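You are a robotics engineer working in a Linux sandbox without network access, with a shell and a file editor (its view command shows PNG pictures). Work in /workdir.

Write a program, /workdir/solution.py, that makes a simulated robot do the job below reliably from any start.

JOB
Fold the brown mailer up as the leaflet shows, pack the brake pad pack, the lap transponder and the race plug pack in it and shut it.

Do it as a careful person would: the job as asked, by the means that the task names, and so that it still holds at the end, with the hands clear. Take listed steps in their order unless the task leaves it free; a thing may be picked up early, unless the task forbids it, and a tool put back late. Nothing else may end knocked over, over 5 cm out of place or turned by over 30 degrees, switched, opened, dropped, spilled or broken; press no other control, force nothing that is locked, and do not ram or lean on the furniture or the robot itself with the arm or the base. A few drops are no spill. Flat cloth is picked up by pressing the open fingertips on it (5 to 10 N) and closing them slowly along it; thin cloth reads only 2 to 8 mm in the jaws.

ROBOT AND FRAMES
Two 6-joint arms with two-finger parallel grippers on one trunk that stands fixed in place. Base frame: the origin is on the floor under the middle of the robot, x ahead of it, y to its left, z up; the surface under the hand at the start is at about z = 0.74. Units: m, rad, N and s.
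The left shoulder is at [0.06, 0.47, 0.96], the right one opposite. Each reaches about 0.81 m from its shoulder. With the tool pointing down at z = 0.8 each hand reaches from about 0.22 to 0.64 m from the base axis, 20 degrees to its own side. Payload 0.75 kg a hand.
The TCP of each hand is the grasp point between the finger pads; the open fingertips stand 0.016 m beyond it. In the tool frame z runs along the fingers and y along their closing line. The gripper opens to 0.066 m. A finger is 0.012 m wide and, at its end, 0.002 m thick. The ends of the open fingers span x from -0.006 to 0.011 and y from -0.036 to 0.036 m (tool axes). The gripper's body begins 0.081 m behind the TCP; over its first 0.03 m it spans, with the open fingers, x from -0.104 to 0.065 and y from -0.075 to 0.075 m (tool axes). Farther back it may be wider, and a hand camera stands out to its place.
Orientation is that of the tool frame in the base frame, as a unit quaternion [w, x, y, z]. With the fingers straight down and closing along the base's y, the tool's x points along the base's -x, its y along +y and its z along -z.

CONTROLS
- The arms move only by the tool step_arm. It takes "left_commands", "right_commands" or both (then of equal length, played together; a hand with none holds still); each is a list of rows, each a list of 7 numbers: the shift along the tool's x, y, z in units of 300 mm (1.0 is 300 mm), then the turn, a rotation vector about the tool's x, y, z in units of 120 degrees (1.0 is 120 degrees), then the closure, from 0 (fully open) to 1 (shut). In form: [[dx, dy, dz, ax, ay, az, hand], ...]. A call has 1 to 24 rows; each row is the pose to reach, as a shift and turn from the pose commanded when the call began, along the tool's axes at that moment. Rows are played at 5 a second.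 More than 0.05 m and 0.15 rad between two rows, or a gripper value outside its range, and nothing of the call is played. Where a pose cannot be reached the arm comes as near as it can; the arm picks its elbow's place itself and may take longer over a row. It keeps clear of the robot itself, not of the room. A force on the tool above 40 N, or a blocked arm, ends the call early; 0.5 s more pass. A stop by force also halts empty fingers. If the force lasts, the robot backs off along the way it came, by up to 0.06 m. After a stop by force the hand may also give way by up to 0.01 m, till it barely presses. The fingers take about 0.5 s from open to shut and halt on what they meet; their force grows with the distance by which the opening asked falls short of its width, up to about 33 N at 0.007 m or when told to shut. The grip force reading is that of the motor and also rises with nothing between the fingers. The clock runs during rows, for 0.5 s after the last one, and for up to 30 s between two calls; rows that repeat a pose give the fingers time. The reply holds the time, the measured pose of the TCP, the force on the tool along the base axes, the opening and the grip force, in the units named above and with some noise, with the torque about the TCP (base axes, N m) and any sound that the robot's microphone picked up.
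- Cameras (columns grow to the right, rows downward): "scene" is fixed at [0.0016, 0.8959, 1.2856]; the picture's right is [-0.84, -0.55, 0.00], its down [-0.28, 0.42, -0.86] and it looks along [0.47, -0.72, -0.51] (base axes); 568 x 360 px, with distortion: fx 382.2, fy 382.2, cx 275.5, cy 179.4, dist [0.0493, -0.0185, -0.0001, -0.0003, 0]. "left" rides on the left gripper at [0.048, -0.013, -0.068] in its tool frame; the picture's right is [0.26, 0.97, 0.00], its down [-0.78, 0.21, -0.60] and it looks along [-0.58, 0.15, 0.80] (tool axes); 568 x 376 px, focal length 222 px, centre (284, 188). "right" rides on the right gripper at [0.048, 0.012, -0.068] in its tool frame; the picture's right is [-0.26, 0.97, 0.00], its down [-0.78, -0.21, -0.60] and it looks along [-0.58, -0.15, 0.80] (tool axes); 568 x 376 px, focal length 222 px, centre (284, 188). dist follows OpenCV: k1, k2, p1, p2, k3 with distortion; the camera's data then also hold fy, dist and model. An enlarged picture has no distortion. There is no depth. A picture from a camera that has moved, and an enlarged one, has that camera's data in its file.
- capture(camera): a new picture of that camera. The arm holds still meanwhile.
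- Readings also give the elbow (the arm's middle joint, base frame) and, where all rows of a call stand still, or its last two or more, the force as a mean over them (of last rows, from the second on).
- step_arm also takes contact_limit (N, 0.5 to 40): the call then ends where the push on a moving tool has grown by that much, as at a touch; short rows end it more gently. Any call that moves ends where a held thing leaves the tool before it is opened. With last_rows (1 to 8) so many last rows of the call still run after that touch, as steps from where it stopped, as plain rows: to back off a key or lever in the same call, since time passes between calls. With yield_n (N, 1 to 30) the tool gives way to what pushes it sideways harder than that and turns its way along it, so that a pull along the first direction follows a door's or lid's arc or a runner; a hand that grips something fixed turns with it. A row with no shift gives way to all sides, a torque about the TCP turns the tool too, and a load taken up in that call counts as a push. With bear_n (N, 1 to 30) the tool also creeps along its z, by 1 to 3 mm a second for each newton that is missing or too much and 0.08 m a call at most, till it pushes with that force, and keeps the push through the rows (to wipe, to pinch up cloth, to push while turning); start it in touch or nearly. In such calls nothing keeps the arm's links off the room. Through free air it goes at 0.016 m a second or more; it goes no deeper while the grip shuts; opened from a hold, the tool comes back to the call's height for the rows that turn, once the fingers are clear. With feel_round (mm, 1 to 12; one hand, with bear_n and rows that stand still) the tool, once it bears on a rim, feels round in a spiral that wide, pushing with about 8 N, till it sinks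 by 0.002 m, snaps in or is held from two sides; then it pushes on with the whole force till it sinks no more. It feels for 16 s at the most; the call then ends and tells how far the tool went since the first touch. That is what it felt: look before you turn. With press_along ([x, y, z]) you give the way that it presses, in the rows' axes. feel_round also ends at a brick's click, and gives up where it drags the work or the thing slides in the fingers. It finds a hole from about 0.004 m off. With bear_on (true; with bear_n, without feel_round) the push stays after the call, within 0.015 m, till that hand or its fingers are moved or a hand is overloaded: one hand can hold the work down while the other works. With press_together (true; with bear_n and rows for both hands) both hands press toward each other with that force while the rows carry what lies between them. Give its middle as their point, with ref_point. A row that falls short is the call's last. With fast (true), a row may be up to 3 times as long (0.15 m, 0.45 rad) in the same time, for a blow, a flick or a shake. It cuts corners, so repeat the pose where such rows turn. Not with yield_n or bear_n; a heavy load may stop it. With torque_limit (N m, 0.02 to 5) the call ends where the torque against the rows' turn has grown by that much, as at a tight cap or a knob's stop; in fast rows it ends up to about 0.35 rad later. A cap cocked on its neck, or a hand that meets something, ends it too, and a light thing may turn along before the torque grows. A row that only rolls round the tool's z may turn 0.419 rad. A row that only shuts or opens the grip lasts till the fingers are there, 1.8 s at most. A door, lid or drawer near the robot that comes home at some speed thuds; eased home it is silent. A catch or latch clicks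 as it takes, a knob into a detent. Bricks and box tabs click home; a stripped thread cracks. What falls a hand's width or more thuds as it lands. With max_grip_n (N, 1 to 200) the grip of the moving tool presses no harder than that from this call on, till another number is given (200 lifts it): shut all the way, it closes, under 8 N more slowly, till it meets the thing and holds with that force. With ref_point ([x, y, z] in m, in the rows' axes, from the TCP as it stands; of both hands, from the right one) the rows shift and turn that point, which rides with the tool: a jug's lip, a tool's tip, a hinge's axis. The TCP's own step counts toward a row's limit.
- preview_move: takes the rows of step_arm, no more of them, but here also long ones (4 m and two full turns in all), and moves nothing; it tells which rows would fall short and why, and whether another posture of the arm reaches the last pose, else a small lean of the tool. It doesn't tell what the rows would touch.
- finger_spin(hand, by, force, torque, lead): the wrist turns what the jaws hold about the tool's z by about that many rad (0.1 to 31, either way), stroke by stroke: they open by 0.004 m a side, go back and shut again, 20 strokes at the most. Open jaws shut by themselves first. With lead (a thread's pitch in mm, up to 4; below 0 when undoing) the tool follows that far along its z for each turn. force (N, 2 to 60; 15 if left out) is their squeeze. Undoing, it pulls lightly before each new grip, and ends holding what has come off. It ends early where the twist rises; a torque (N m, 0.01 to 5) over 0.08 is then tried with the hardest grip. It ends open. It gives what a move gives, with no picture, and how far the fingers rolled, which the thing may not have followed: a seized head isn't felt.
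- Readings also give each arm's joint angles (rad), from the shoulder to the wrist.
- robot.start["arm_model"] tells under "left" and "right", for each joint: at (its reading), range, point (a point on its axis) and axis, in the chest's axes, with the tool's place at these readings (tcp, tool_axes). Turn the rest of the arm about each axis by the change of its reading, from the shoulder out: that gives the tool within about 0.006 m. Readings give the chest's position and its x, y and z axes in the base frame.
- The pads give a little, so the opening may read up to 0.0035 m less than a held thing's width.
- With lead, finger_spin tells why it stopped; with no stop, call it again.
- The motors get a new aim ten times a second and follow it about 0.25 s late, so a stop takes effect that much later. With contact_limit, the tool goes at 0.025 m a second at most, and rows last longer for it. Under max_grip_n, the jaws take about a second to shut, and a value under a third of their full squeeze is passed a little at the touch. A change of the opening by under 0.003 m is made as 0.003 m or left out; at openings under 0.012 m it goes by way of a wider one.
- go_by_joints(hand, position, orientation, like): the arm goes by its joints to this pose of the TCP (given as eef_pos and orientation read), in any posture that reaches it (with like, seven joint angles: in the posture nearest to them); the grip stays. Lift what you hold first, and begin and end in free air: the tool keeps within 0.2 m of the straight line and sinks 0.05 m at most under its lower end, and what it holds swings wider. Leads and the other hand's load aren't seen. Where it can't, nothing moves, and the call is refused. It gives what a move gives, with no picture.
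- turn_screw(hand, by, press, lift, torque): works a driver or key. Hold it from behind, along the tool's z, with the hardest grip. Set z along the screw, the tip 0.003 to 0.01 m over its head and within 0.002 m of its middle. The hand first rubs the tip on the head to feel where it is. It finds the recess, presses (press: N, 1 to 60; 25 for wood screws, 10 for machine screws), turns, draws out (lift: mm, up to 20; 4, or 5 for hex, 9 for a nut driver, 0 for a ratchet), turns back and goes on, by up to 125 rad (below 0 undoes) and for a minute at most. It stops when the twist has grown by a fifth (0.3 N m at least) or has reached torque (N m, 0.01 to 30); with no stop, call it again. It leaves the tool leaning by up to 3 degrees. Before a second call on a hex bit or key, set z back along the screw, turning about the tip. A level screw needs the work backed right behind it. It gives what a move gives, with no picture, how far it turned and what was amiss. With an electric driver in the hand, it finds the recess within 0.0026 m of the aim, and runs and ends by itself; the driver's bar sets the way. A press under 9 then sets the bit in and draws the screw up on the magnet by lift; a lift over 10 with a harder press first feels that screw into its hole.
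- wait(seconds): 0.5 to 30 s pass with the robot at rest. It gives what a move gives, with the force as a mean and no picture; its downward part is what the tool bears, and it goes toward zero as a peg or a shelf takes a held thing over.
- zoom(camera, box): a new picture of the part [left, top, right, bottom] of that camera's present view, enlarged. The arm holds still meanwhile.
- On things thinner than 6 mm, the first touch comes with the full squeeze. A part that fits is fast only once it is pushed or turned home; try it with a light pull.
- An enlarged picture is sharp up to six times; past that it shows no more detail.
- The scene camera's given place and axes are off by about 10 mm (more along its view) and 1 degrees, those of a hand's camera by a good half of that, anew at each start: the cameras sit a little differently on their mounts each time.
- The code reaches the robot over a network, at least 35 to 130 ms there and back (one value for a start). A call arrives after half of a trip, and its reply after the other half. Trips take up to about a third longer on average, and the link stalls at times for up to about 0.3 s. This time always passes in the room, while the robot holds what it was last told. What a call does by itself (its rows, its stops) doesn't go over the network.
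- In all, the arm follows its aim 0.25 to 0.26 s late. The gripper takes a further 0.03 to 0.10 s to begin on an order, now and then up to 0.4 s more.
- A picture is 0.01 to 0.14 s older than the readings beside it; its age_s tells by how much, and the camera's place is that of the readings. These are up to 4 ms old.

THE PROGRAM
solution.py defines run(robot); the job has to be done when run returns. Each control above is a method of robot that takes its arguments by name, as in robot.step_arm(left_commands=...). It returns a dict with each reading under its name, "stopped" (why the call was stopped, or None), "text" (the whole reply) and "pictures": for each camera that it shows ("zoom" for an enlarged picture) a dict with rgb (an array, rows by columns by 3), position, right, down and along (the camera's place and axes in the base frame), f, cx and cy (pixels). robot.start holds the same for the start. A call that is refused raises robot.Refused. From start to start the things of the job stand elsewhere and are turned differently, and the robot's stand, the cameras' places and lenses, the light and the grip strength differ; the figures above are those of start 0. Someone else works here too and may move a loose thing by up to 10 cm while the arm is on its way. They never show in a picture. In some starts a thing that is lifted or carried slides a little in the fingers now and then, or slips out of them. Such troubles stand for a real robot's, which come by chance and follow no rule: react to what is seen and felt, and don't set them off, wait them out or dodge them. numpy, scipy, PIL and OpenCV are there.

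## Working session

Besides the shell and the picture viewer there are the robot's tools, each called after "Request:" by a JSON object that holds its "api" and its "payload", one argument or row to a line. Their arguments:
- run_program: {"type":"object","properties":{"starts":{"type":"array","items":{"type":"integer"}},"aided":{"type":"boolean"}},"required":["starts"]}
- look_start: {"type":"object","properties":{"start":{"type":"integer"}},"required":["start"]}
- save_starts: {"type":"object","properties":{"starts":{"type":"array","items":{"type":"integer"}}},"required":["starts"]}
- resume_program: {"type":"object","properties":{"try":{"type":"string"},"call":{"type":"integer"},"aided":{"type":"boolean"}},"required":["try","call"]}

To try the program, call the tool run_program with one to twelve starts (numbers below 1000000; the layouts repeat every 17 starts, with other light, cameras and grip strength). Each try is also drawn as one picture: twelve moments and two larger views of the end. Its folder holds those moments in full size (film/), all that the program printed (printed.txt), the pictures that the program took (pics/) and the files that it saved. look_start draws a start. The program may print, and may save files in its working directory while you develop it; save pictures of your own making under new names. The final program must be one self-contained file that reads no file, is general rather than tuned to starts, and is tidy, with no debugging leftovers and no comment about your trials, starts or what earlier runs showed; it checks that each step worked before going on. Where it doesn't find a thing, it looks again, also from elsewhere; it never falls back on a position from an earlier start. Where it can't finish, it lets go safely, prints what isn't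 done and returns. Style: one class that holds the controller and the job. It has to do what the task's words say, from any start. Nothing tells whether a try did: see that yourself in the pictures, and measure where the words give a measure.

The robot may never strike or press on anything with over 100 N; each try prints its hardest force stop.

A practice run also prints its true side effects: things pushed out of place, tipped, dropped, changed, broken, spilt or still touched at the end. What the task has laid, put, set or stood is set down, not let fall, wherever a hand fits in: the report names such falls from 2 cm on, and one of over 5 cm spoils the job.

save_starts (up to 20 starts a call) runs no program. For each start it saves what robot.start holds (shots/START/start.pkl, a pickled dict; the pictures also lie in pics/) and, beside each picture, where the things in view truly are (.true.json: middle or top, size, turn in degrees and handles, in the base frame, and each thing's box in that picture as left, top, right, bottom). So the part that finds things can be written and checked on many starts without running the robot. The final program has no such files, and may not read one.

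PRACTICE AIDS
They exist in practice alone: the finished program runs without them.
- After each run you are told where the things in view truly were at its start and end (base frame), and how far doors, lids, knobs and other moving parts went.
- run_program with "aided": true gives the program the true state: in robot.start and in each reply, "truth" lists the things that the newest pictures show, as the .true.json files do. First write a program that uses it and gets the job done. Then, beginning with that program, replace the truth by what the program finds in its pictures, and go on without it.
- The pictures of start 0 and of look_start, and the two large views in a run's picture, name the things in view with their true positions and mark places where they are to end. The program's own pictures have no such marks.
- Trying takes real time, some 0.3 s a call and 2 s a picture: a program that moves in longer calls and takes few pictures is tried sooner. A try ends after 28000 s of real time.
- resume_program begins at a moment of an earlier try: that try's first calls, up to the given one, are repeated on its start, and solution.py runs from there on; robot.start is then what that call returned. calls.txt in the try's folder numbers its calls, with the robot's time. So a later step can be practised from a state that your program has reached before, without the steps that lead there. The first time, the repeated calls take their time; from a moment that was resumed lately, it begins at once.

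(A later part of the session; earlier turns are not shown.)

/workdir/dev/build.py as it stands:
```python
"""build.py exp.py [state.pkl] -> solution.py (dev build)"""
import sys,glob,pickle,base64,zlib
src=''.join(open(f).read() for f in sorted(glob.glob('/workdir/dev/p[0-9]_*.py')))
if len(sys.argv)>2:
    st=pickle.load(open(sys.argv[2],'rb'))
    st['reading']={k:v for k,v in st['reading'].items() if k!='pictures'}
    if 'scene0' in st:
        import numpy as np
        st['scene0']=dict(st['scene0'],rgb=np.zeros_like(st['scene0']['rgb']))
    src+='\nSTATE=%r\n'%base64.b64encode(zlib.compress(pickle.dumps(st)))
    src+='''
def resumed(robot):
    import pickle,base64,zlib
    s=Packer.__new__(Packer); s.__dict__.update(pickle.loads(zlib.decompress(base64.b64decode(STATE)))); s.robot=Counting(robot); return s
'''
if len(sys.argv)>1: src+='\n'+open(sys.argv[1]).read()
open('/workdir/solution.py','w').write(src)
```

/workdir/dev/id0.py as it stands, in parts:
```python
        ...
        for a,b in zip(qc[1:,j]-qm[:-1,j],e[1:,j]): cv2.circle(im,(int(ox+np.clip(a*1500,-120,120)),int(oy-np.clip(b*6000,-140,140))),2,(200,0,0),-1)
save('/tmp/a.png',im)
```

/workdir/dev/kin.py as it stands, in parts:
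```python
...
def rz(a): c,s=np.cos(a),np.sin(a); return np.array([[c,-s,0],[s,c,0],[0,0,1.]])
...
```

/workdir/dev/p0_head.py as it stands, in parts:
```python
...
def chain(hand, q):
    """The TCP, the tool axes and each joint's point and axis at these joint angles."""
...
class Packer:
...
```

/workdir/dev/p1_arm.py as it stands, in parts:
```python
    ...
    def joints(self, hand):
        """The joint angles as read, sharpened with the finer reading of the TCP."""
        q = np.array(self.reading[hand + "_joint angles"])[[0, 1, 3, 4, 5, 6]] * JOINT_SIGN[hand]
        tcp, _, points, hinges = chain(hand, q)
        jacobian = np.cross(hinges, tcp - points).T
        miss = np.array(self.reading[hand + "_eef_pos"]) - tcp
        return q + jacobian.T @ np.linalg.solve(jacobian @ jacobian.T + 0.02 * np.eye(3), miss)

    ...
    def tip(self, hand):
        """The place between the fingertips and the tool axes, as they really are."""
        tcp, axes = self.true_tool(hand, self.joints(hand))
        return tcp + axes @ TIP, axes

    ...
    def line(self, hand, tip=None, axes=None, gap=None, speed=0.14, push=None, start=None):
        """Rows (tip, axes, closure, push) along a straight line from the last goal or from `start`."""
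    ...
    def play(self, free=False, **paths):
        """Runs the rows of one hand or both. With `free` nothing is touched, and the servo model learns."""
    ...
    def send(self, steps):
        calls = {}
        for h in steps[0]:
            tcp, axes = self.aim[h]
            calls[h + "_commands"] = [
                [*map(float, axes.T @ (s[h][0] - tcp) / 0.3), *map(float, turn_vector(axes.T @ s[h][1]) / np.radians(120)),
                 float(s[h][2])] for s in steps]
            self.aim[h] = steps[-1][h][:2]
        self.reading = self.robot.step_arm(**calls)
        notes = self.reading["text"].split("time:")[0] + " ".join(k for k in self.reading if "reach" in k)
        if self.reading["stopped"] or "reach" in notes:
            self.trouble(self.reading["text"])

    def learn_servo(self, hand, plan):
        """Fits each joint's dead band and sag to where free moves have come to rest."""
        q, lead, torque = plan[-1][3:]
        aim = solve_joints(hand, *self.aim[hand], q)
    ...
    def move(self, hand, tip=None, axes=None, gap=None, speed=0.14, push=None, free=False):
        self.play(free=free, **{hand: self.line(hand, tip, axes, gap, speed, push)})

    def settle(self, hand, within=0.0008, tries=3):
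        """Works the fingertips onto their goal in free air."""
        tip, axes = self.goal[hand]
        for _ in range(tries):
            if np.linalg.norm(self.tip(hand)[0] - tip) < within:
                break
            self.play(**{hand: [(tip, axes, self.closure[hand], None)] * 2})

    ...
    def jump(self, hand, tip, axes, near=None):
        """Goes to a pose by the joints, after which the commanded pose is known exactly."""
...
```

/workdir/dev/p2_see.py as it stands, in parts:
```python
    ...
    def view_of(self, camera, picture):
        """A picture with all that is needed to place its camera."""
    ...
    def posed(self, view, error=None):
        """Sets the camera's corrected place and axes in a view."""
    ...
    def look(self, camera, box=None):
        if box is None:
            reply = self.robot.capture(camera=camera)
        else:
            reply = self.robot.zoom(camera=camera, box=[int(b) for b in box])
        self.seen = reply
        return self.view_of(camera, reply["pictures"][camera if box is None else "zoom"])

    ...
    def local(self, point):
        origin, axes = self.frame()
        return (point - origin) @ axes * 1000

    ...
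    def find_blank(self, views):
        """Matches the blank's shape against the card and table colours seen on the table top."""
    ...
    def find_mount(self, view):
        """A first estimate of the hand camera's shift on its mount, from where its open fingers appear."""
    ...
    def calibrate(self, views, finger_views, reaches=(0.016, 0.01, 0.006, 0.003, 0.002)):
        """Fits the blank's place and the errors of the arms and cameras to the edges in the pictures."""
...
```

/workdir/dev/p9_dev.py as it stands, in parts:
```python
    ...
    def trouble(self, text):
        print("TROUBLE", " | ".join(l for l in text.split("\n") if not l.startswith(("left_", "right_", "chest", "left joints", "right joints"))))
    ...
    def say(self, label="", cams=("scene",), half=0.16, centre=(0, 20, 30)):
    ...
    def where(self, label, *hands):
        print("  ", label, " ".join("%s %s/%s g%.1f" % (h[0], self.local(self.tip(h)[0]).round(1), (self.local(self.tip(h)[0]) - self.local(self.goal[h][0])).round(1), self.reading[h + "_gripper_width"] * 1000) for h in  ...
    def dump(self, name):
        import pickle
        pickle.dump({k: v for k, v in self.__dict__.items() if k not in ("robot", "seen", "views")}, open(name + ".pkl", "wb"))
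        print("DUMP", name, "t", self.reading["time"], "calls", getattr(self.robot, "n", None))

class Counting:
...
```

```bash
cd /workdir && cat > dev/p3_start.py <<'EOF'
    def lean(self, hand, towards, tilt, roll=0.0):
        """Tool axes in the mailer's frame, written for the right hand and mirrored for the left.

        `towards` is 0 for fingers that point inwards along u and 90 for fingers that point to the lid.
        """
        side = SIDE[hand]
        return lean(np.degrees(self.place[2]) + 90 + side * (90 - towards), tilt, side * roll)

    def spot(self, hand, u, v, w):
        """A place on the mailer with u counted towards this hand's side."""
        return self.at(SIDE[hand] * u, v, w)

    def towards(self, hand, u, v, w):
        return rz(self.place[2]) @ np.array([SIDE[hand] * u, v, w], float)

    def survey(self):
        start = self.robot.start["pictures"]
        self.scene0 = start["scene"]
        self.views = [self.view_of(c, start[c]) for c in ("scene", *HANDS)]
        for view in self.views[1:]:
            self.find_mount(view)
            self.posed(view)
        score, self.place = self.find_blank(self.views)
        self.calibrate(self.views, self.views[1:])
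        for h in HANDS:
            self.jump(h, [0.3, -SIDE[h] * 0.2, 0.97], lean(SIDE[h] * 50, 10))
        fingers = []
        for k, (x, y, z, az, tilt, roll) in enumerate(((0.30, 0.12, 0.92, 50, 5, 0), (0.27, 0.12, 0.84, 20, 20, 0), (0.36, 0.12, 0.85, 90, 35, 90),
                                          (0.36, 0.17, 0.83, 90, 30, 0), (0.47, 0.15, 0.86, 100, 20, 0), (0.36, 0.15, 0.88, 60, 10, 70))):
            self.play(free=True, **{h: self.line(h, [x, -SIDE[h] * y, z], lean(SIDE[h] * az, tilt, SIDE[h] * roll)) for h in HANDS})
            self.where("cal", *HANDS)
            self.views += [self.look(h) for h in HANDS]
            if k == 2:
                fingers = [self.look(h, [164, 105, 404, 264]) for h in HANDS]
        print([(a, round(b, 2)) for a, b in self.calibrate(self.views, fingers)])
        print(self.place, self.error, self.servo)

EOF
cat > dev/e1.py <<'EOF'
def run(robot):
    s=Packer(Counting(robot)); s.survey(); s.say('start'); s.dump('cal')
    L,R='left','right'
    s.move(R,s.spot(R,40,0,40),s.lean(R,20,30,90),gap=0,free=True); s.where('above',R)
    s.move(R,s.spot(R,40,0,12),speed=.05); s.where('',R); s.settle(R); s.where('settled',R)
    for w in (8,6,4,2,0,-2):
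        s.move(R,s.spot(R,40,0,w)); s.where('down',R)
    s.move(R,s.spot(R,40,0,4),push=np.array([0,0,-6.])); s.where('press',R)
    A=s.lean(L,0,45,90); gap=.02; off=A@np.array([0,gap/2+.002,0])
    s.move(L,s.spot(L,222,0,30)-off,A,gap=gap,free=True); s.where('above',L)
    for w in (10,4,2,0,-2):
        s.move(L,s.spot(L,222,0,w)-off,speed=.05); s.where('down %d %s'%(w,s.local(s.tip(L)[0]+off).round(1)),L)
    s.say('at table',half=.06,centre=(-210,0,10))
    for u,f in ((215,0),(212,1),(212,3)):
        s.move(L,s.spot(L,u,0,0)-off,speed=.03,push=s.towards(L,-f,0,-.3)); s.where('in %s'%(s.local(s.tip(L)[0]+off).round(1)),L)
    s.say('pushed',half=.06,centre=(-210,0,10))
    for w in (3,6,10,16,24):
        s.move(L,s.spot(L,212-w*w/130,0,w)-off,speed=.03,push=s.towards(L,-3,0,.3))
        s.say('lift %d'%w,half=.07,centre=(-190,0,10))
    s.move(L,s.spot(L,235,0,40)-off,speed=.05)
    s.say('released',half=.07,centre=(-190,0,10))
EOF
python3 dev/build.py dev/e1.py
```

```text
(no output)
```

Request:
{"api": "run_program", "payload": {
  "starts": [5],
  "aided": true
}}

```text
start 5: the program ran to its end; ended at 46 s after 57 calls; force stops 0; side effects: post box is still touched; picture: runs/007_start5/film.png
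truly, at the start (base frame, m): brown mailer middle [0.361, 0.004, 0.741], turned -90.0 degrees; brake pad pack middle [0.498, 0.306, 0.748], turned 74.0 degrees; brown mailer inside top [0.365, 0.004, 0.743], turned -90.0 degrees; lap transponder middle [0.56, -0.348, 0.749], turned 84.0 degrees; race plug pack middle [0.412, -0.36, 0.751], turned 53.0 degrees; brown mailer left outer wall middle [0.362, 0.122, 0.741], turned to -0.0 degrees (shut 90.0, open 0.0); brown mailer left front ear middle [0.28, 0.113, 0.741], turned to -0.0 degrees (shut 90.0, open 0.0); brown mailer front wall middle [0.278, 0.005, 0.741], turned to 0.0 degrees (shut 90.0, open 0.0); brown mailer left wall top middle [0.363, 0.155, 0.741], turned to 0.0 degrees (shut 90.0, open 0.0); brown mailer left back ear middle [0.444, 0.112, 0.741], turned to 0.0 degrees (shut 90.0, open 0.0); brown mailer back wall middle [0.445, 0.003, 0.741], turned to -0.0 degrees (shut 90.0, open 0.0); brown mailer left inner wall middle [0.363, 0.187, 0.741], turned to 0.0 degrees (shut 90.0, open 0.0); brown mailer right outer wall middle [0.361, -0.114, 0.741], turned to -0.0 degrees (shut 90.0, open 0.0); brown mailer right front ear middle [0.279, -0.104, 0.741], turned to -0.0 degrees (shut 90.0, open 0.0); brown mailer left lid wing middle [0.528, 0.101, 0.741], turned to 0.0 degrees (shut 90.0, open 0.0); brown mailer lid middle [0.527, 0.003, 0.741], turned to -0.0 degrees (shut 90.0, open 0.0)
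truly, at the end (base frame, m): brown mailer middle [0.359, 0.001, 0.741], turned -90.0 degrees; brake pad pack middle [0.498, 0.306, 0.748], turned 74.0 degrees; brown mailer inside top [0.363, 0.001, 0.743], turned -90.0 degrees; lap transponder middle [0.56, -0.348, 0.749], turned 84.0 degrees; race plug pack middle [0.412, -0.36, 0.751], turned 53.0 degrees; brown mailer right outer wall middle [0.359, -0.117, 0.742], turned to 0.0 degrees (shut 90.0, open 0.0); brown mailer left inner wall middle [0.36, 0.184, 0.742], turned to -0.0 degrees (shut 90.0, open 0.0); brown mailer back wall middle [0.443, 0.001, 0.741], turned to -0.0 degrees (shut 90.0, open 0.0); brown mailer front wall middle [0.276, 0.001, 0.742], turned to 0.0 degrees (shut 90.0, open 0.0); brown mailer right back ear middle [0.441, -0.108, 0.742], turned to 0.0 degrees (shut 90.0, open 0.0); brown mailer right front ear middle [0.277, -0.107, 0.742], turned to 0.0 degrees (shut 90.0, open 0.0); brown mailer right wall top middle [0.359, -0.15, 0.742], turned to -0.0 degrees (shut 90.0, open 0.0); brown mailer left wall top middle [0.359, 0.152, 0.742], turned to 0.0 degrees (shut 90.0, open 0.0); brown mailer right inner wall middle [0.359, -0.182, 0.742], turned to -0.0 degrees (shut 90.0, open 0.0); brown mailer left outer wall middle [0.359, 0.119, 0.742], turned to 0.0 degrees (shut 90.0, open 0.0); brown mailer left back ear middle [0.441, 0.11, 0.742], turned to 0.0 degrees (shut 90.0, open 0.0)
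truly, parts that move: brown mailer left outer wall turns from 90 (shut) to 0 (open) degrees: -0 at the start, -0 to -0 on the way, 0 at the end; brown mailer left front ear turns from 90 (shut) to 0 (open) degrees: -0 at the start, -0 to -0 on the way, -0 at the end; brown mailer front wall turns from 90 (shut) to 0 (open) degrees: 0 at the start, 0 to 0 on the way, 0 at the end; brown mailer left wall top turns from 90 (shut) to 0 (open) degrees: 0 at the start, 0 to 0 on the way, 0 at the end; brown mailer left back ear turns from 90 (shut) to 0 (open) degrees: 0 at the start, 0 to 0 on the way, 0 at the end; brown mailer back wall turns from 90 (shut) to 0 (open) degrees: -0 at the start, -0 to -0 on the way, -0 at the end; brown mailer left inner wall turns from 90 (shut) to 0 (open) degrees: 0 at the start, 0 to 0 on the way, -0 at the end; brown mailer right outer wall turns from 90 (shut) to 0 (open) degrees: -0 at the start, -0 to -0 on the way, 0 at the end
ft': array([0.0017, 0.0148, 0.0089, 0.0015, 0.0049, 0.0015, 0.    , 0.0026, 0.0042, 0.01  , 0.0072, 0.    ]), 'right': array([0.0021, 0.0138, 0.0082, 0.0015, 0.0035, 0.0015, 0.    , 0.0028, 0.0035, 0.01  , 0.0075, 0.    ])}
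[start t=20]  | M [ 2. -3.  1.] 0.1 t0 | l [-143.1   -3.1  140.4]/[0. 0. 0.] r [152.3  -4.3 141.5]/[0. 0. 0.]
DUMP cal t 19.6 calls 23
   above r [40.8  1.2 40.4]/[0.8 1.2 0.4] g0.0
    r [40.4  1.4 12.3]/[0.4 1.4 0.3] g0.0
   settled r [40.2  0.3 12.1]/[0.2 0.3 0.1] g0.0
   down r [39.6 -0.   8.2]/[-0.4 -0.   0.2] g0.0
   down r [40.1  0.   5.5]/[ 0.1  0.  -0.5] g0.0
   down r [39.9  0.6  4.7]/[-0.1  0.6  0.7] g0.0
   down r [39.7  1.1  2.9]/[-0.3  1.1  0.9] g0.0
   down r [39.2  1.2  2.8]/[-0.8  1.2  2.8] g0.0
   down r [37.7  2.   2.8]/[-2.3  2.   4.8] g0.0
   press r [42.1 -1.3  2.8]/[ 2.1 -1.3 -1.2] g0.0
   above l [-214.2   -0.5   35.8]/[-0.7 -0.5 -2.7] g20.1
   down 10 [-222.5    0.8    8.8] l [-214.     0.8   17.3]/[-0.5  0.8 -1.2] g20.1
   down 4 [-222.8    0.3    2.4] l [-214.3    0.3   10.9]/[-0.8  0.3 -1.6] g20.1
   down 2 [-222.3   -0.2    0.4] l [-213.8   -0.2    8.9]/[-0.3 -0.2 -1.6] g20.1
   down 0 [-222.1    0.5   -0.3] l [-213.6    0.5    8.2]/[-0.1  0.5 -0.3] g19.7
   down -2 [-222.1    0.6   -0.3] l [-213.6    0.6    8.2]/[-0.1  0.6  1.7] g19.4
[at table t=38]  | M [ 4. -5.  1.] 0.1 t0 | l [-213.6    0.6    8.2]/[-0.1  0.6  1.7] r [42.9 -1.9  2.9]/[ 2.9 -1.9 -1.1]
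   in [-214.3    1.8    1.1] l [-205.8    1.8    9.6]/[0.7 1.8 1.1] g20.1
   in [-211.1    0.8   -0.2] l [-202.6    0.8    8.2]/[ 0.9  0.8 -0.2] g19.7
   in [-208.7   -1.5    0.3] l [-200.2   -1.5    8.8]/[ 3.3 -1.5  0.3] g20.4
[pushed t=40]  | M [ 5. -5.  1.] 0.1 t0 | l [-200.2   -1.5    8.8]/[ 3.3 -1.5  0.3] r [43.1 -2.   2.9]/[ 3.1 -2.  -1.1]
[lift 3 t=41]  | M [ 5. -5.  1.] 0.1 t0 | l [-195.8   -3.1   13.6]/[ 7.6 -3.1  2.1] r [43.1 -2.1  2.9]/[ 3.1 -2.1 -1.1]
[lift 6 t=42]  | M [ 5. -5.  1.] 0.1 t0 | l [-195.7   -2.3   17.5]/[ 7.5 -2.3  3. ] r [43.1 -2.1  2.9]/[ 3.1 -2.1 -1.1]
[lift 10 t=43]  | M [ 5. -5.  1.] 0.1 t0 | l [-194.8   -2.6   21.9]/[ 8.  -2.6  3.4] r [43.1 -2.1  2.9]/[ 3.1 -2.1 -1.1]
[lift 16 t=44]  | M [ 5. -5.  1.] 0.1 t0 | l [-192.    -3.1   27.8]/[ 9.5 -3.1  3.3] r [43.1 -2.1  2.9]/[ 3.1 -2.1 -1.1]
[lift 24 t=45]  | M [ 5. -5.  1.] 0.1 t0 | l [-190.8   -3.1   34.4]/[ 8.3 -3.1  1.9] r [43.1 -2.1  2.9]/[ 3.1 -2.1 -1.1]
[released t=46]  | M [ 5. -5.  1.] 0.1 t0 | l [-225.8   -0.3   49.1]/[ 0.7 -0.3  0.6] r [43.1 -2.1  2.9]/[ 3.1 -2.1 -1.1]
```

```bash
cd /workdir && head -c 2500 runs/007_start5/printed.txt; cat > dev/pics.py <<'EOF'
"""pics.py run first count cols [scale] : montage of the run's pictures (negative first counts from the end)"""
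import sys,glob,cv2,numpy as np
run=glob.glob('/workdir/runs/%03d_*'%int(sys.argv[1]))[0]; fs=sorted(glob.glob(run+'/pics/*.png'),key=lambda f:int(f.split('/')[-1].split('_')[0]))
if len(sys.argv)>6: fs=[f for f in fs if any(k in f for k in sys.argv[6].split(','))]
a=int(sys.argv[2]); n=int(sys.argv[3]); c=int(sys.argv[4]); sc=float(sys.argv[5]) if len(sys.argv)>5 else 1
fs=fs[a:][:n]; ims=[cv2.resize(cv2.imread(f),None,fx=sc,fy=sc,interpolation=cv2.INTER_AREA) for f in fs]
h=max(i.shape[0] for i in ims);w=max(i.shape[1] for i in ims); W=np.zeros((h*((len(ims)+c-1)//c),w*c,3),'u1')
for k,(i,f) in enumerate(zip(ims,fs)):
    i=(255*(i/255.)**.8).astype('u1'); cv2.putText(i,f.split('/')[-1][:-4],(3,14),0,.45,(0,255,255),1); W[k//c*h:k//c*h+i.shape[0],k%c*w:k%c*w+i.shape[1]]=i
cv2.imwrite('/tmp/a.png',W)
EOF
python3 dev/pics.py 7 -8 6 3 .8
```

```text
   cal l [-116.2  -64.7  178.2]/[-0.7 -1.3 -1.8] g66.0 r [125.8 -65.5 178.9]/[ 1.4 -1.1 -1.1] g66.0
   cal l [-117.   -95.5   98.3]/[-1.3 -2.1 -1.7] g66.0 r [125.4 -94.2  98.4]/[ 1.1  0.2 -1.6] g66.0
   cal l [-115.    -1.   109.9]/[ 0.3  2.4 -0.1] g66.0 r [124.8  -3.1 109.4]/[ 0.1  1.3 -0.6] g66.0
   cal l [-163.6   -1.    90.8]/[1.7 2.2 0.8] g66.0 r [173.5  -3.1  90.4]/[-1.2  1.6  0.4] g66.0
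   cal l [-146.   106.4  121.5]/[-1.2 -0.3  1.5] g66.0 r [156.4 105.1 120.6]/[ 1.3 -0.3  0.6] g66.0
   cal l [-144.4   -3.5  140.3]/[ 0.9 -0.2  0.3] g66.0 r [152.6  -4.1 141.3]/[-2.1  0.5  1.3] g66.0
[(323, 0.11), (207, 0.15), (189, 0.2), (224, 0.1), (219, 0.09), (242, 0.16), (214, 0.19), (189, 0.14), (188, 0.14), (235, 0.12), (213, 0.16), (221, 0.17), (220, 0.14), (151, 0.16), (137, 0.24), (56, 0.1), (52, 0.15)]
[ 0.3642  0.0058 -1.5727] {'left': array([ 0.0058, -0.0015, -0.0029,  0.0005,  0.0226,  0.0362,  0.0036, -0.0008, -0.0012,  0.0077, -0.0084, -0.0041,  0.0032, -0.0083, -0.014 ,  0.0004,  0.0003, -0.0015]), 'right': array([ 0.0014,  0.0018, -0.004 ,  0.0112, -0.0381,  0.0349, -0.0037,  0.001 ,  0.0001, -0.0021,  0.0004, -0.0001, -0.0049,  0.0015,  0.0068,  0.0001,  0.0004, -0.0036])} {'left': array([0.0017, 0.0148, 0.0089, 0.0015, 0.0049, 0.0015, 0.    , 0.0026, 0.0042, 0.01  , 0.0072, 0.    ]), 'right': array([0.0021, 0.0138, 0.0082, 0.0015, 0.0035, 0.0015, 0.    , 0.0028, 0.0035, 0.01  , 0.0075, 0.    ])}
[start t=20]  | M [ 2. -3.  1.] 0.1 t0 | l [-143.1   -3.1  140.4]/[0. 0. 0.] r [152.3  -4.3 141.5]/[0. 0. 0.]
DUMP cal t 19.6 calls 23
   above r [40.8  1.2 40.4]/[0.8 1.2 0.4] g0.0
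    r [40.4  1.4 12.3]/[0.4 1.4 0.3] g0.0
   settled r [40.2  0.3 12.1]/[0.2 0.3 0.1] g0.0
   down r [39.6 -0.   8.2]/[-0.4 -0.   0.2] g0.0
   down r [40.1  0.   5.5]/[ 0.1  0.  -0.5] g0.0
   down r [39.9  0.6  4.7]/[-0.1  0.6  0.7] g0.0
   down r [39.7  1.1  2.9]/[-0.3  1.1  0.9] g0.0
   down r [39.2  1.2  2.8]/[-0.8  1.2  2.8] g0.0
   down r [37.7  2.   2.8]/[-2.3  2.   4.8] g0.0
   press r [42.1 -1.3  2.8]/[ 2.1 -1.3 -1.2] g0.0
   above l [-214.2   -0.5   35.8]/[-0.7 -0.5 -2.7] g20.1
   down 10 [-222.5    0.8    8.8] l [-214.     0.8   17.3]/[-0.5  0.8 -1.2] g20.1
   down 4 [-222.8    0.3    2.4] l [-214.3    0.3   10.9]/[-0.8  0.3 -1.6] g20.1
   down 2 [-222.3   -0.2    0.4] l [-213.8   -0.2    8.9]/[-0.3 -0.2 -1.6] g20.1
   down 0 [-222.1    0.5   -0.3] l [-213.6    0.5    8.2]/[-0.1  0.5 -0.3] g19.7
   down -2 [-222.1    0.6   -0.3] l [-213.6    0.6    8.2]/[-0.1  0.6  1.
```

View /tmp/a.png

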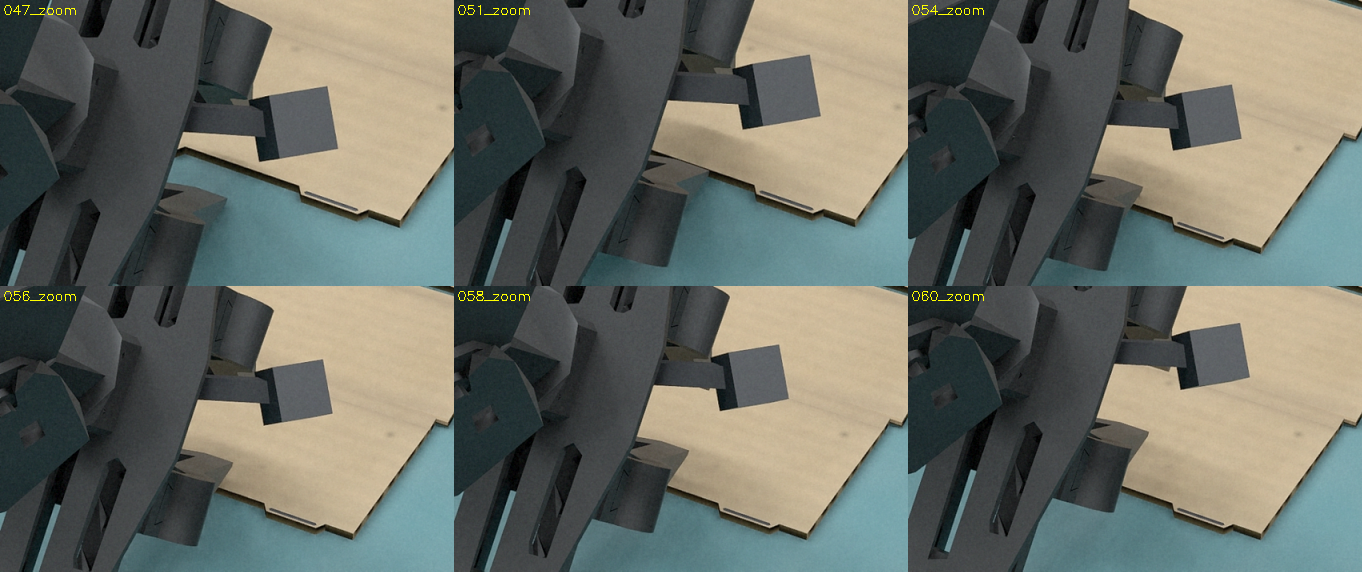

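```bash
cd /workdir && cat > dev/e2.py <<'EOF'
def run(robot):
    s=resumed(robot)
    L,R='left','right'
    s.move(R,s.spot(R,40,0,20),s.lean(R,20,30,90),gap=0,free=True); s.move(R,s.spot(R,40,0,3),speed=.05)
    for f in (4,8,12,16): s.move(R,s.spot(R,40,0,3),push=np.array([0,0,-f])); s.where('press',R)
    for tilt,F,dz in ((55,9,-3),(55,14,-1),(30,9,-1),(10,9,-1)):
        A=s.lean(L,0,tilt,90); gap=.05; off=A@np.array([0,gap/2+.002,0])
        s.move(L,s.spot(L,222,0,30)-off,A,gap=gap,free=True)
        s.move(L,s.spot(L,216,0,0)-off,speed=.05)
        for f in (1,F/2,F,F):
            s.move(L,s.spot(L,211,0,0)-off,speed=.03,push=s.towards(L,-f,0,dz)); s.where('in %s'%(s.local(s.tip(L)[0]+off).round(1)),L)
        s.say('pushed %d %d'%(tilt,F),cams=('left',))
        for fz in (1,2.5,4):
            s.move(L,s.spot(L,211,0,fz)-off,speed=.03,push=s.towards(L,-F,0,fz))
            s.say('lift %s'%(s.local(s.tip(L)[0]+off).round(1)),cams=('left',))
        s.move(L,s.spot(L,235,0,40)-off,speed=.05)
EOF
python3 dev/build.py dev/e2.py runs/007_start5/cal.pkl; sed -n 20,26p runs/007_start5/calls.txt
```

```text
20 19.6 s step_arm
21 19.7 s capture
22 19.8 s capture
23 20.9 s zoom
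24 22.7 s step_arm
25 23.9 s step_arm
26 24.9 s step_arm
```

Request:
{"api": "resume_program", "payload": {
  "try": "007_start5",
  "call": 23,
  "aided": true
}}

```text
start 5: the program ran to its end; ended at 69 s after 62 calls; force stops 2, the hardest at 42 N; side effects: none; picture: runs/008_start5/film.png
truly, at the start (base frame, m): brown mailer middle [0.361, 0.004, 0.741], turned -90.0 degrees; brake pad pack middle [0.498, 0.306, 0.748], turned 74.0 degrees; brown mailer inside top [0.365, 0.004, 0.743], turned -90.0 degrees; lap transponder middle [0.56, -0.348, 0.749], turned 84.0 degrees; race plug pack middle [0.412, -0.36, 0.751], turned 53.0 degrees; brown mailer left outer wall middle [0.362, 0.122, 0.741], turned to -0.0 degrees (shut 90.0, open 0.0); brown mailer left front ear middle [0.28, 0.113, 0.741], turned to -0.0 degrees (shut 90.0, open 0.0); brown mailer front wall middle [0.278, 0.005, 0.741], turned to 0.0 degrees (shut 90.0, open 0.0); brown mailer left wall top middle [0.363, 0.155, 0.741], turned to 0.0 degrees (shut 90.0, open 0.0); brown mailer left back ear middle [0.444, 0.112, 0.741], turned to 0.0 degrees (shut 90.0, open 0.0); brown mailer back wall middle [0.445, 0.003, 0.741], turned to -0.0 degrees (shut 90.0, open 0.0); brown mailer left inner wall middle [0.363, 0.187, 0.741], turned to 0.0 degrees (shut 90.0, open 0.0); brown mailer right outer wall middle [0.361, -0.114, 0.741], turned to -0.0 degrees (shut 90.0, open 0.0); brown mailer right front ear middle [0.279, -0.104, 0.741], turned to -0.0 degrees (shut 90.0, open 0.0); brown mailer left lid wing middle [0.528, 0.101, 0.741], turned to 0.0 degrees (shut 90.0, open 0.0); brown mailer lid middle [0.527, 0.003, 0.741], turned to -0.0 degrees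 (shut 90.0, open 0.0)
truly, at the end (base frame, m): brown mailer middle [0.361, -0.004, 0.742], turned -90.0 degrees; brake pad pack middle [0.498, 0.306, 0.748], turned 74.0 degrees; brown mailer inside top [0.365, -0.004, 0.743], turned -90.0 degrees; lap transponder middle [0.56, -0.348, 0.749], turned 84.0 degrees; race plug pack middle [0.412, -0.36, 0.751], turned 53.0 degrees; brown mailer right outer wall middle [0.361, -0.122, 0.742], turned to 0.0 degrees (shut 90.0, open 0.0); brown mailer back wall middle [0.445, -0.004, 0.742], turned to 0.0 degrees (shut 90.0, open 0.0); brown mailer front wall middle [0.278, -0.004, 0.742], turned to 0.0 degrees (shut 90.0, open 0.0); brown mailer left inner wall middle [0.362, 0.179, 0.742], turned to 0.4 degrees (shut 90.0, open 0.0); brown mailer right back ear middle [0.443, -0.113, 0.742], turned to 0.0 degrees (shut 90.0, open 0.0); brown mailer right front ear middle [0.278, -0.112, 0.742], turned to 0.0 degrees (shut 90.0, open 0.0); brown mailer right wall top middle [0.36, -0.155, 0.742], turned to 0.0 degrees (shut 90.0, open 0.0); brown mailer left wall top middle [0.362, 0.147, 0.742], turned to 0.2 degrees (shut 90.0, open 0.0); brown mailer right inner wall middle [0.36, -0.187, 0.742], turned to -0.0 degrees (shut 90.0, open 0.0); brown mailer left outer wall middle [0.362, 0.114, 0.741], turned to -0.0 degrees (shut 90.0, open 0.0); brown mailer lid middle [0.527, -0.005, 0.742], turned to -0.0 degrees (shut 90.0, open 0.0)
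truly, parts that move: brown mailer left outer wall turns from 90 (shut) to 0 (open) degrees: -0 at the start, -0 to 0.3 on the way, -0 at the end; brown mailer left front ear turns from 90 (shut) to 0 (open) degrees: -0 at the start, -0 to -0 on the way, 0 at the end; brown mailer front wall turns from 90 (shut) to 0 (open) degrees: 0 at the start, 0 to 0 on the way, 0 at the end; brown mailer left wall top turns from 90 (shut) to 0 (open) degrees: 0 at the start, 0 to 3.7 on the way, 0.2 at the end; brown mailer left back ear turns from 90 (shut) to 0 (open) degrees: 0 at the start, 0 to 0 on the way, 0 at the end; brown mailer back wall turns from 90 (shut) to 0 (open) degrees: -0 at the start, -0 to -0 on the way, 0 at the end; brown mailer left inner wall turns from 90 (shut) to 0 (open) degrees: 0 at the start, 0 to 4.9 on the way, 0.4 at the end; brown mailer right outer wall turns from 90 (shut) to 0 (open) degrees: -0 at the start, -0 to -0 on the way, 0 at the end
25.5]/[6.3 0.7 3.4] r [42.3  2.2  5.5]/[2.3 2.2 2.5]
[lift [-205.3   -2.4    5.4] t=45]  | M [10. -3.  2.] 0.1 t0 | l [-189.8   -2.4   27.5]/[ 5.7 -2.4  4.4] r [42.3  2.   5.4]/[2.3 2.  2.4]
[lift [-203.9    0.6    7.5] t=46]  | M [10. -3.  2.] 0.1 t0 | l [-188.4    0.6   29.6]/[7.1 0.6 5. ] r [42.3  2.   5.4]/[2.3 2.  2.4]
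[lift [-202.1    4.    12.5] t=47]  | M [10. -3.  2.] 0.1 t0 | l [-186.6    4.    34.6]/[8.9 4.  8.5] r [42.3  2.   5.4]/[2.3 2.  2.4]
TROUBLE time: 52.2 | stops so far: 2, the hardest at 42 N | stopped in row 1 (left hand): the force on the tool passed its limit at 42 N (the readings are from after the stop); the commanded pose is now the measured one
   in [-249.6   16.4   -1.1] l [-226.2   16.4   12.4]/[-38.6  16.4  -1.1] g49.3 stops so far
   in [-238.2   11.7    0.7] l [-214.8   11.7   14.2]/[-27.2  11.7   0.7] g50.0 stops so far
   in [-223.4    3.4    3.3] l [-200.     3.4   16.8]/[-12.4   3.4   3.3] g50.0 stops so far
   in [-222.8    4.     3.9] l [-199.4    4.    17.4]/[-11.8   4.    3.9] g50.0 stops so far
[pushed 30 9 t=55]  | M [10. -3.  2.] 0.1 t0 | l [-199.4    4.    17.4]/[-11.8   4.    3.9] r [42.8  1.4  5.2]/[2.8 1.4 2.2]
[lift [-221.9    4.6    4.5] t=56]  | M [10. -3.  2.] 0.1 t0 | l [-198.5    4.6   18. ]/[-10.9   4.6   3.5] r [42.8  1.4  5.2]/[2.8 1.4 2.2]
[lift [-221.7    4.6    4.9] t=56]  | M [10. -3.  2.] 0.1 t0 | l [-198.4    4.6   18.4]/[-10.7   4.6   2.4] r [42.8  1.4  5.2]/[2.8 1.4 2.2]
[lift [-220.1    5.8    7.4] t=57]  | M [10. -3.  2.] 0.1 t0 | l [-196.7    5.8   20.9]/[-9.1  5.8  3.4] r [42.8  1.4  5.2]/[2.8 1.4 2.2]
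   in [-246.5   15.1    0.2] l [-219.9   15.1    4.9]/[-35.5  15.1   0.2] g50.0 stops so far
   in [-232.1   11.1    1.8] l [-205.5   11.1    6.5]/[-21.1  11.1   1.8] g50.0 stops so far
   in [-215.6    4.     4. ] l [-189.     4.     8.7]/[-4.6  4.   4. ] g50.0 stops so far
   in [-215.     4.9    4.9] l [-188.5    4.9    9.6]/[-4.   4.9  4.9] g50.0 stops so far
[pushed 10 9 t=65]  | M [10. -3.  2.] 0.1 t0 | l [-188.5    4.9    9.6]/[-4.   4.9  4.9] r [42.8  1.4  5.2]/[2.8 1.4 2.2]
[lift [-214.5    4.9    5.1] t=66]  | M [10. -3.  2.] 0.1 t0 | l [-187.9    4.9    9.8]/[-3.5  4.9  4.1] r [42.8  1.4  5.2]/[2.8 1.4 2.2]
[lift [-214.5    4.8    5.1] t=67]  | M [10. -3.  2.] 0.1 t0 | l [-187.9    4.8    9.8]/[-3.5  4.8  2.6] r [42.8  1.4  5.2]/[2.8 1.4 2.2]
[lift [-213.1    4.4    5.6] t=68]  | M [10. -3.  2.] 0.1 t0 | l [-186.5    4.4   10.3]/[-2.1  4.4  1.6] r [42.8  1.4  5.2]/[2.8 1.4 2.2]
```

```bash
cd /workdir; head -n 32 runs/008_start5/printed.txt | cut -c1-220; python3 dev/pics.py 8 -16 8 4 .7 left
```

```text
   press r [40.7  1.2  2.8]/[ 0.7  1.2 -0.2] g0.0
   press r [41.2  0.8  2.9]/[ 1.2  0.8 -0.1] g0.0
   press r [41.9  0.3  2.7]/[ 1.9  0.3 -0.3] g0.0
   press r [42.   0.3  2.6]/[ 2.   0.3 -0.4] g0.0
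   in [-216.1    1.4   -0.6] l [-200.6    1.4   21.5]/[-5.1  1.4 -0.6] g49.0
   in [-210.1   -0.     0.1] l [-194.6   -0.    22.2]/[ 0.9 -0.   0.1] g50.0
   in [-209.4    0.7    0.6] l [-193.9    0.7   22.7]/[1.6 0.7 0.6] g50.7
   in [-209.3   -1.     0.3] l [-193.8   -1.    22.4]/[ 1.7 -1.   0.3] g51.0
[pushed 55 9 t=34]  | M [ 3. -3.  1.] 0.1 t0 | l [-193.8   -1.    22.4]/[ 1.7 -1.   0.3] r [42.1  0.5  2.5]/[ 2.1  0.5 -0.5]
[lift [-208.5    3.2    5.6] t=35] LIW=2 LWT=2 | M [ 4. -3.  1.] 0.1 t0 | l [-193.     3.2   27.7]/[2.5 3.2 4.6] r [42.9  0.8  2.8]/[ 2.9  0.8 -0.2]
[lift [-207.8    4.2    9.5] t=36] LIW=4 LWT=3 | M [ 5. -3.  1.] -0.9 t0 | l [-192.3    4.2   31.6]/[3.2 4.2 7. ] r [43.5  1.   2.6]/[ 3.5  1.  -0.4]
[lift [-206.8    5.4   10.9] t=37] LIW=5 LWT=4 | M [ 5. -2.  1.] -0.9 t0 | l [-191.3    5.4   33.1]/[4.2 5.4 6.9] r [44.   1.3  2.8]/[ 4.   1.3 -0.2]
   in [-215.     2.5   -0.1] l [-199.5    2.5   22. ]/[-4.   2.5 -0.1] g49.6
   in [-206.8   -0.2    1.1] l [-191.3   -0.2   23.2]/[ 4.2 -0.2  1.1] g50.7
   in [-206.4   -0.3    2.3] l [-190.9   -0.3   24.4]/[ 4.6 -0.3  2.3] g51.7
TROUBLE time: 43.9 | stops so far: 1, the hardest at 40 N | stopped in row 1 (right hand): the force on the tool passed its limit at 40 N (the readings are from after the stop); the commanded pose is now the measured one
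   in [-204.7    0.7    3.4] l [-189.2    0.7   25.5]/[6.3 0.7 3.4] g50.0 stops so far
[pushed 55 14 t=44]  | M [10. -3.  1.] 0.1 t0 | l [-189.2    0.7   25.5]/[6.3 0.7 3.4] r [42.3  2.2  5.5]/[2.3 2.2 2.5]
[lift [-205.3   -2.4    5.4] t=45]  | M [10. -3.  2.] 0.1 t0 | l [-189.8   -2.4   27.5]/[ 5.7 -2.4  4.4] r [42.3  2.   5.4]/[2.3 2.  2.4]
[lift [-203.9    0.6    7.5] t=46]  | M [10. -3.  2.] 0.1 t0 | l [-188.4    0.6   29.6]/[7.1 0.6 5. ] r [42.3  2.   5.4]/[2.3 2.  2.4]
[lift [-202.1    4.    12.5] t=47]  | M [10. -3.  2.] 0.1 t0 | l [-186.6    4.    34.6]/[8.9 4.  8.5] r [42.3  2.   5.4]/[2.3 2.  2.4]
TROUBLE time: 52.2 | stops so far: 2, the hardest at 42 N | stopped in row 1 (left hand): the force on the tool passed its limit at 42 N (the readings are from after the stop); the commanded pose is now the measured one
   in [-249.6   16.4   -1.1] l [-226.2   16.4   12.4]/[-38.6  16.4  -1.1] g49.3 stops so far
   in [-238.2   11.7    0.7] l [-214.8   11.7   14.2]/[-27.2  11.7   0.7] g50.0 stops so far
   in [-223.4    3.4    3.3] l [-200.     3.4   16.8]/[-12.4   3.4   3.3] g50.0 stops so far
   in [-222.8    4.     3.9] l [-199.4    4.    17.4]/[-11.8   4.    3.9] g50.0 stops so far
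[pushed 30 9 t=55]  | M [10. -3.  2.] 0.1 t0 | l [-199.4    4.    17.4]/[-11.8   4.    3.9] r [42.8  1.4  5.2]/[2.8 1.4 2.2]
[lift [-221.9    4.6    4.5] t=56]  | M [10. -3.  2.] 0.1 t0 | l [-198.5    4.6   18. ]/[-10.9   4.6   3.5] r [42.8  1.4  5.2]/[2.8 1.4 2.2]
[lift [-221.7    4.6    4.9] t=56]  | M [10. -3.  2.] 0.1 t0 | l [-198.4    4.6   18.4]/[-10.7   4.6   2.4] r [42.8  1.4  5.2]/[2.8 1.4 2.2]
[lift [-220.1    5.8    7.4] t=57]  | M [10. -3.  2.] 0.1 t0 | l [-196.7    5.8   20.9]/[-9.1  5.8  3.4] r [42.8  1.4  5.2]/[2.8 1.4 2.2]
   in [-246.5   15.1    0.2] l [-219.9   15.1    4.9]/[-35.5  15.1   0.2] g50.0 stops so far
   in [-232.1   11.1    1.8] l [-205.5   11.1    6.5]/[-21.1  11.1   1.8] g50.0 stops so far
```

View /tmp/a.png

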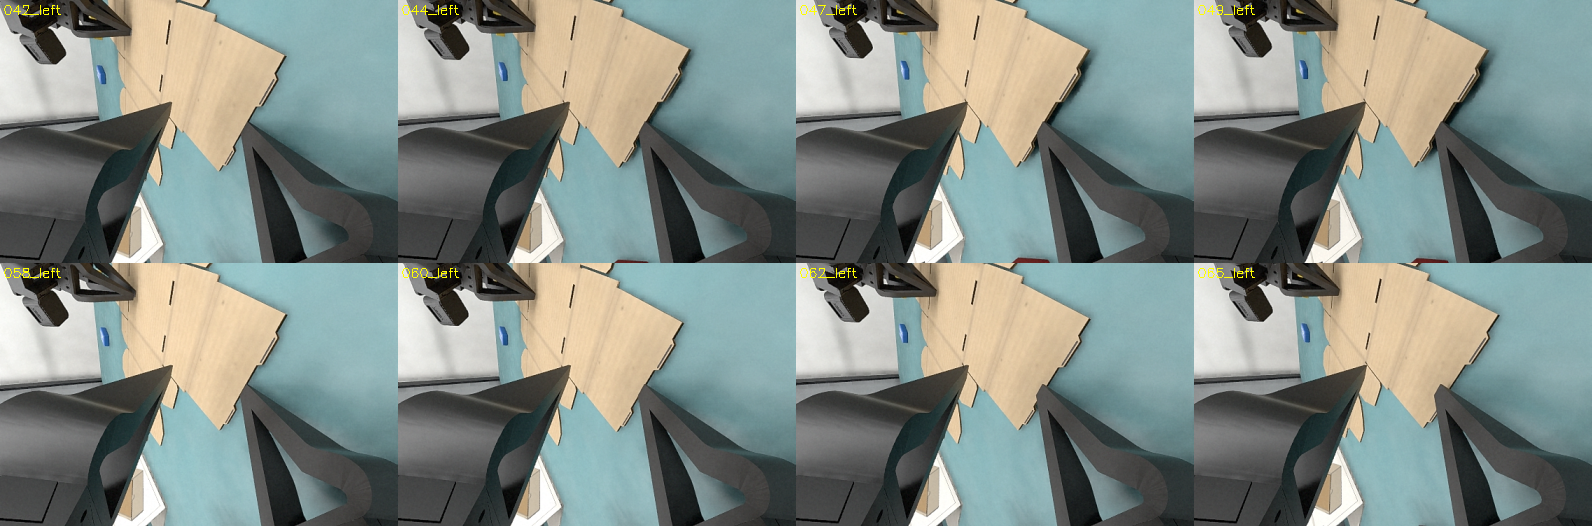

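```bash
cd /workdir && python3 - <<'EOF'
import re
s=open('dev/p1_arm.py').read()
s=s.replace('''        if self.reading["stopped"] or "reach" in notes:
            self.trouble(self.reading["text"])
''','''        if self.reading["stopped"] or "reach" in notes:
            self.trouble(self.reading["text"])
            for h in HANDS:
                if h in steps[0] or h in (self.reading["stopped"] or ""):
                    self.aim[h] = chain(h, self.joints(h))[:2]
''')
open('dev/p1_arm.py','w').write(s)
s=open('dev/p9_dev.py').read()
s=s.replace('''"%s %s/%s g%.1f" % (h[0], self.local(self.tip(h)[0]).round(1), (self.local(self.tip(h)[0]) - self.local(self.goal[h][0])).round(1), self.reading[h + "_gripper_width"] * 1000)''','''"%s %s/%s g%.1f F%s" % (h[0], self.local(self.tip(h)[0]).round(1), (self.local(self.tip(h)[0]) - self.local(self.goal[h][0])).round(1), self.reading[h + "_gripper_width"] * 1000, (np.array(self.reading[h + "_force"]) @ rz(self.place[2])).round(0))''')
open('dev/p9_dev.py','w').write(s)
EOF
cat > dev/e3.py <<'EOF'
def run(robot):
    s=resumed(robot)
    L,R='left','right'
    s.move(R,s.spot(R,40,0,20),s.lean(R,20,30,90),gap=0,free=True); s.move(R,s.spot(R,40,0,3),speed=.05)
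    for f in (4,8,12): s.move(R,s.spot(R,40,0,3),push=np.array([0,0,-f])); s.where('press',R)
    tilt,F=55,7
    A=s.lean(L,0,tilt,90); gap=.05; off=A@np.array([0,gap/2+.002,0])
    s.move(L,s.spot(L,222,0,30)-off,A,gap=gap,free=True)
    s.move(L,s.spot(L,216,0,0)-off,speed=.05)
    for f in (1,F/2,F):
        s.move(L,s.spot(L,211,0,0)-off,speed=.03,push=s.towards(L,-f,0,-1)); s.where('in %s'%(s.local(s.tip(L)[0]+off).round(1)),L,R)
    for a in (3,8,14,20,28,36,45):
        c,sn=np.cos(np.radians(a)),np.sin(np.radians(a))
        s.move(L,s.spot(L,150+60*c,0,60*sn)-off,speed=.03,push=s.towards(L,-F*c,0,-F*sn))
        s.where('',L)
        s.say('lift %s'%(s.local(s.tip(L)[0]+off).round(1)),cams=('left',))
    s.move(L,s.spot(L,235,0,45)-off,speed=.05)
    s.say('released',cams=('left',))
    s.robot.wait(seconds=5)
    s.say('5s',cams=('left',))
    s.robot.wait(seconds=20)
    s.say('25s',cams=('left',))
    s.dump('up')
EOF
python3 dev/build.py dev/e3.py runs/007_start5/cal.pkl
```

```text
(no output)
```

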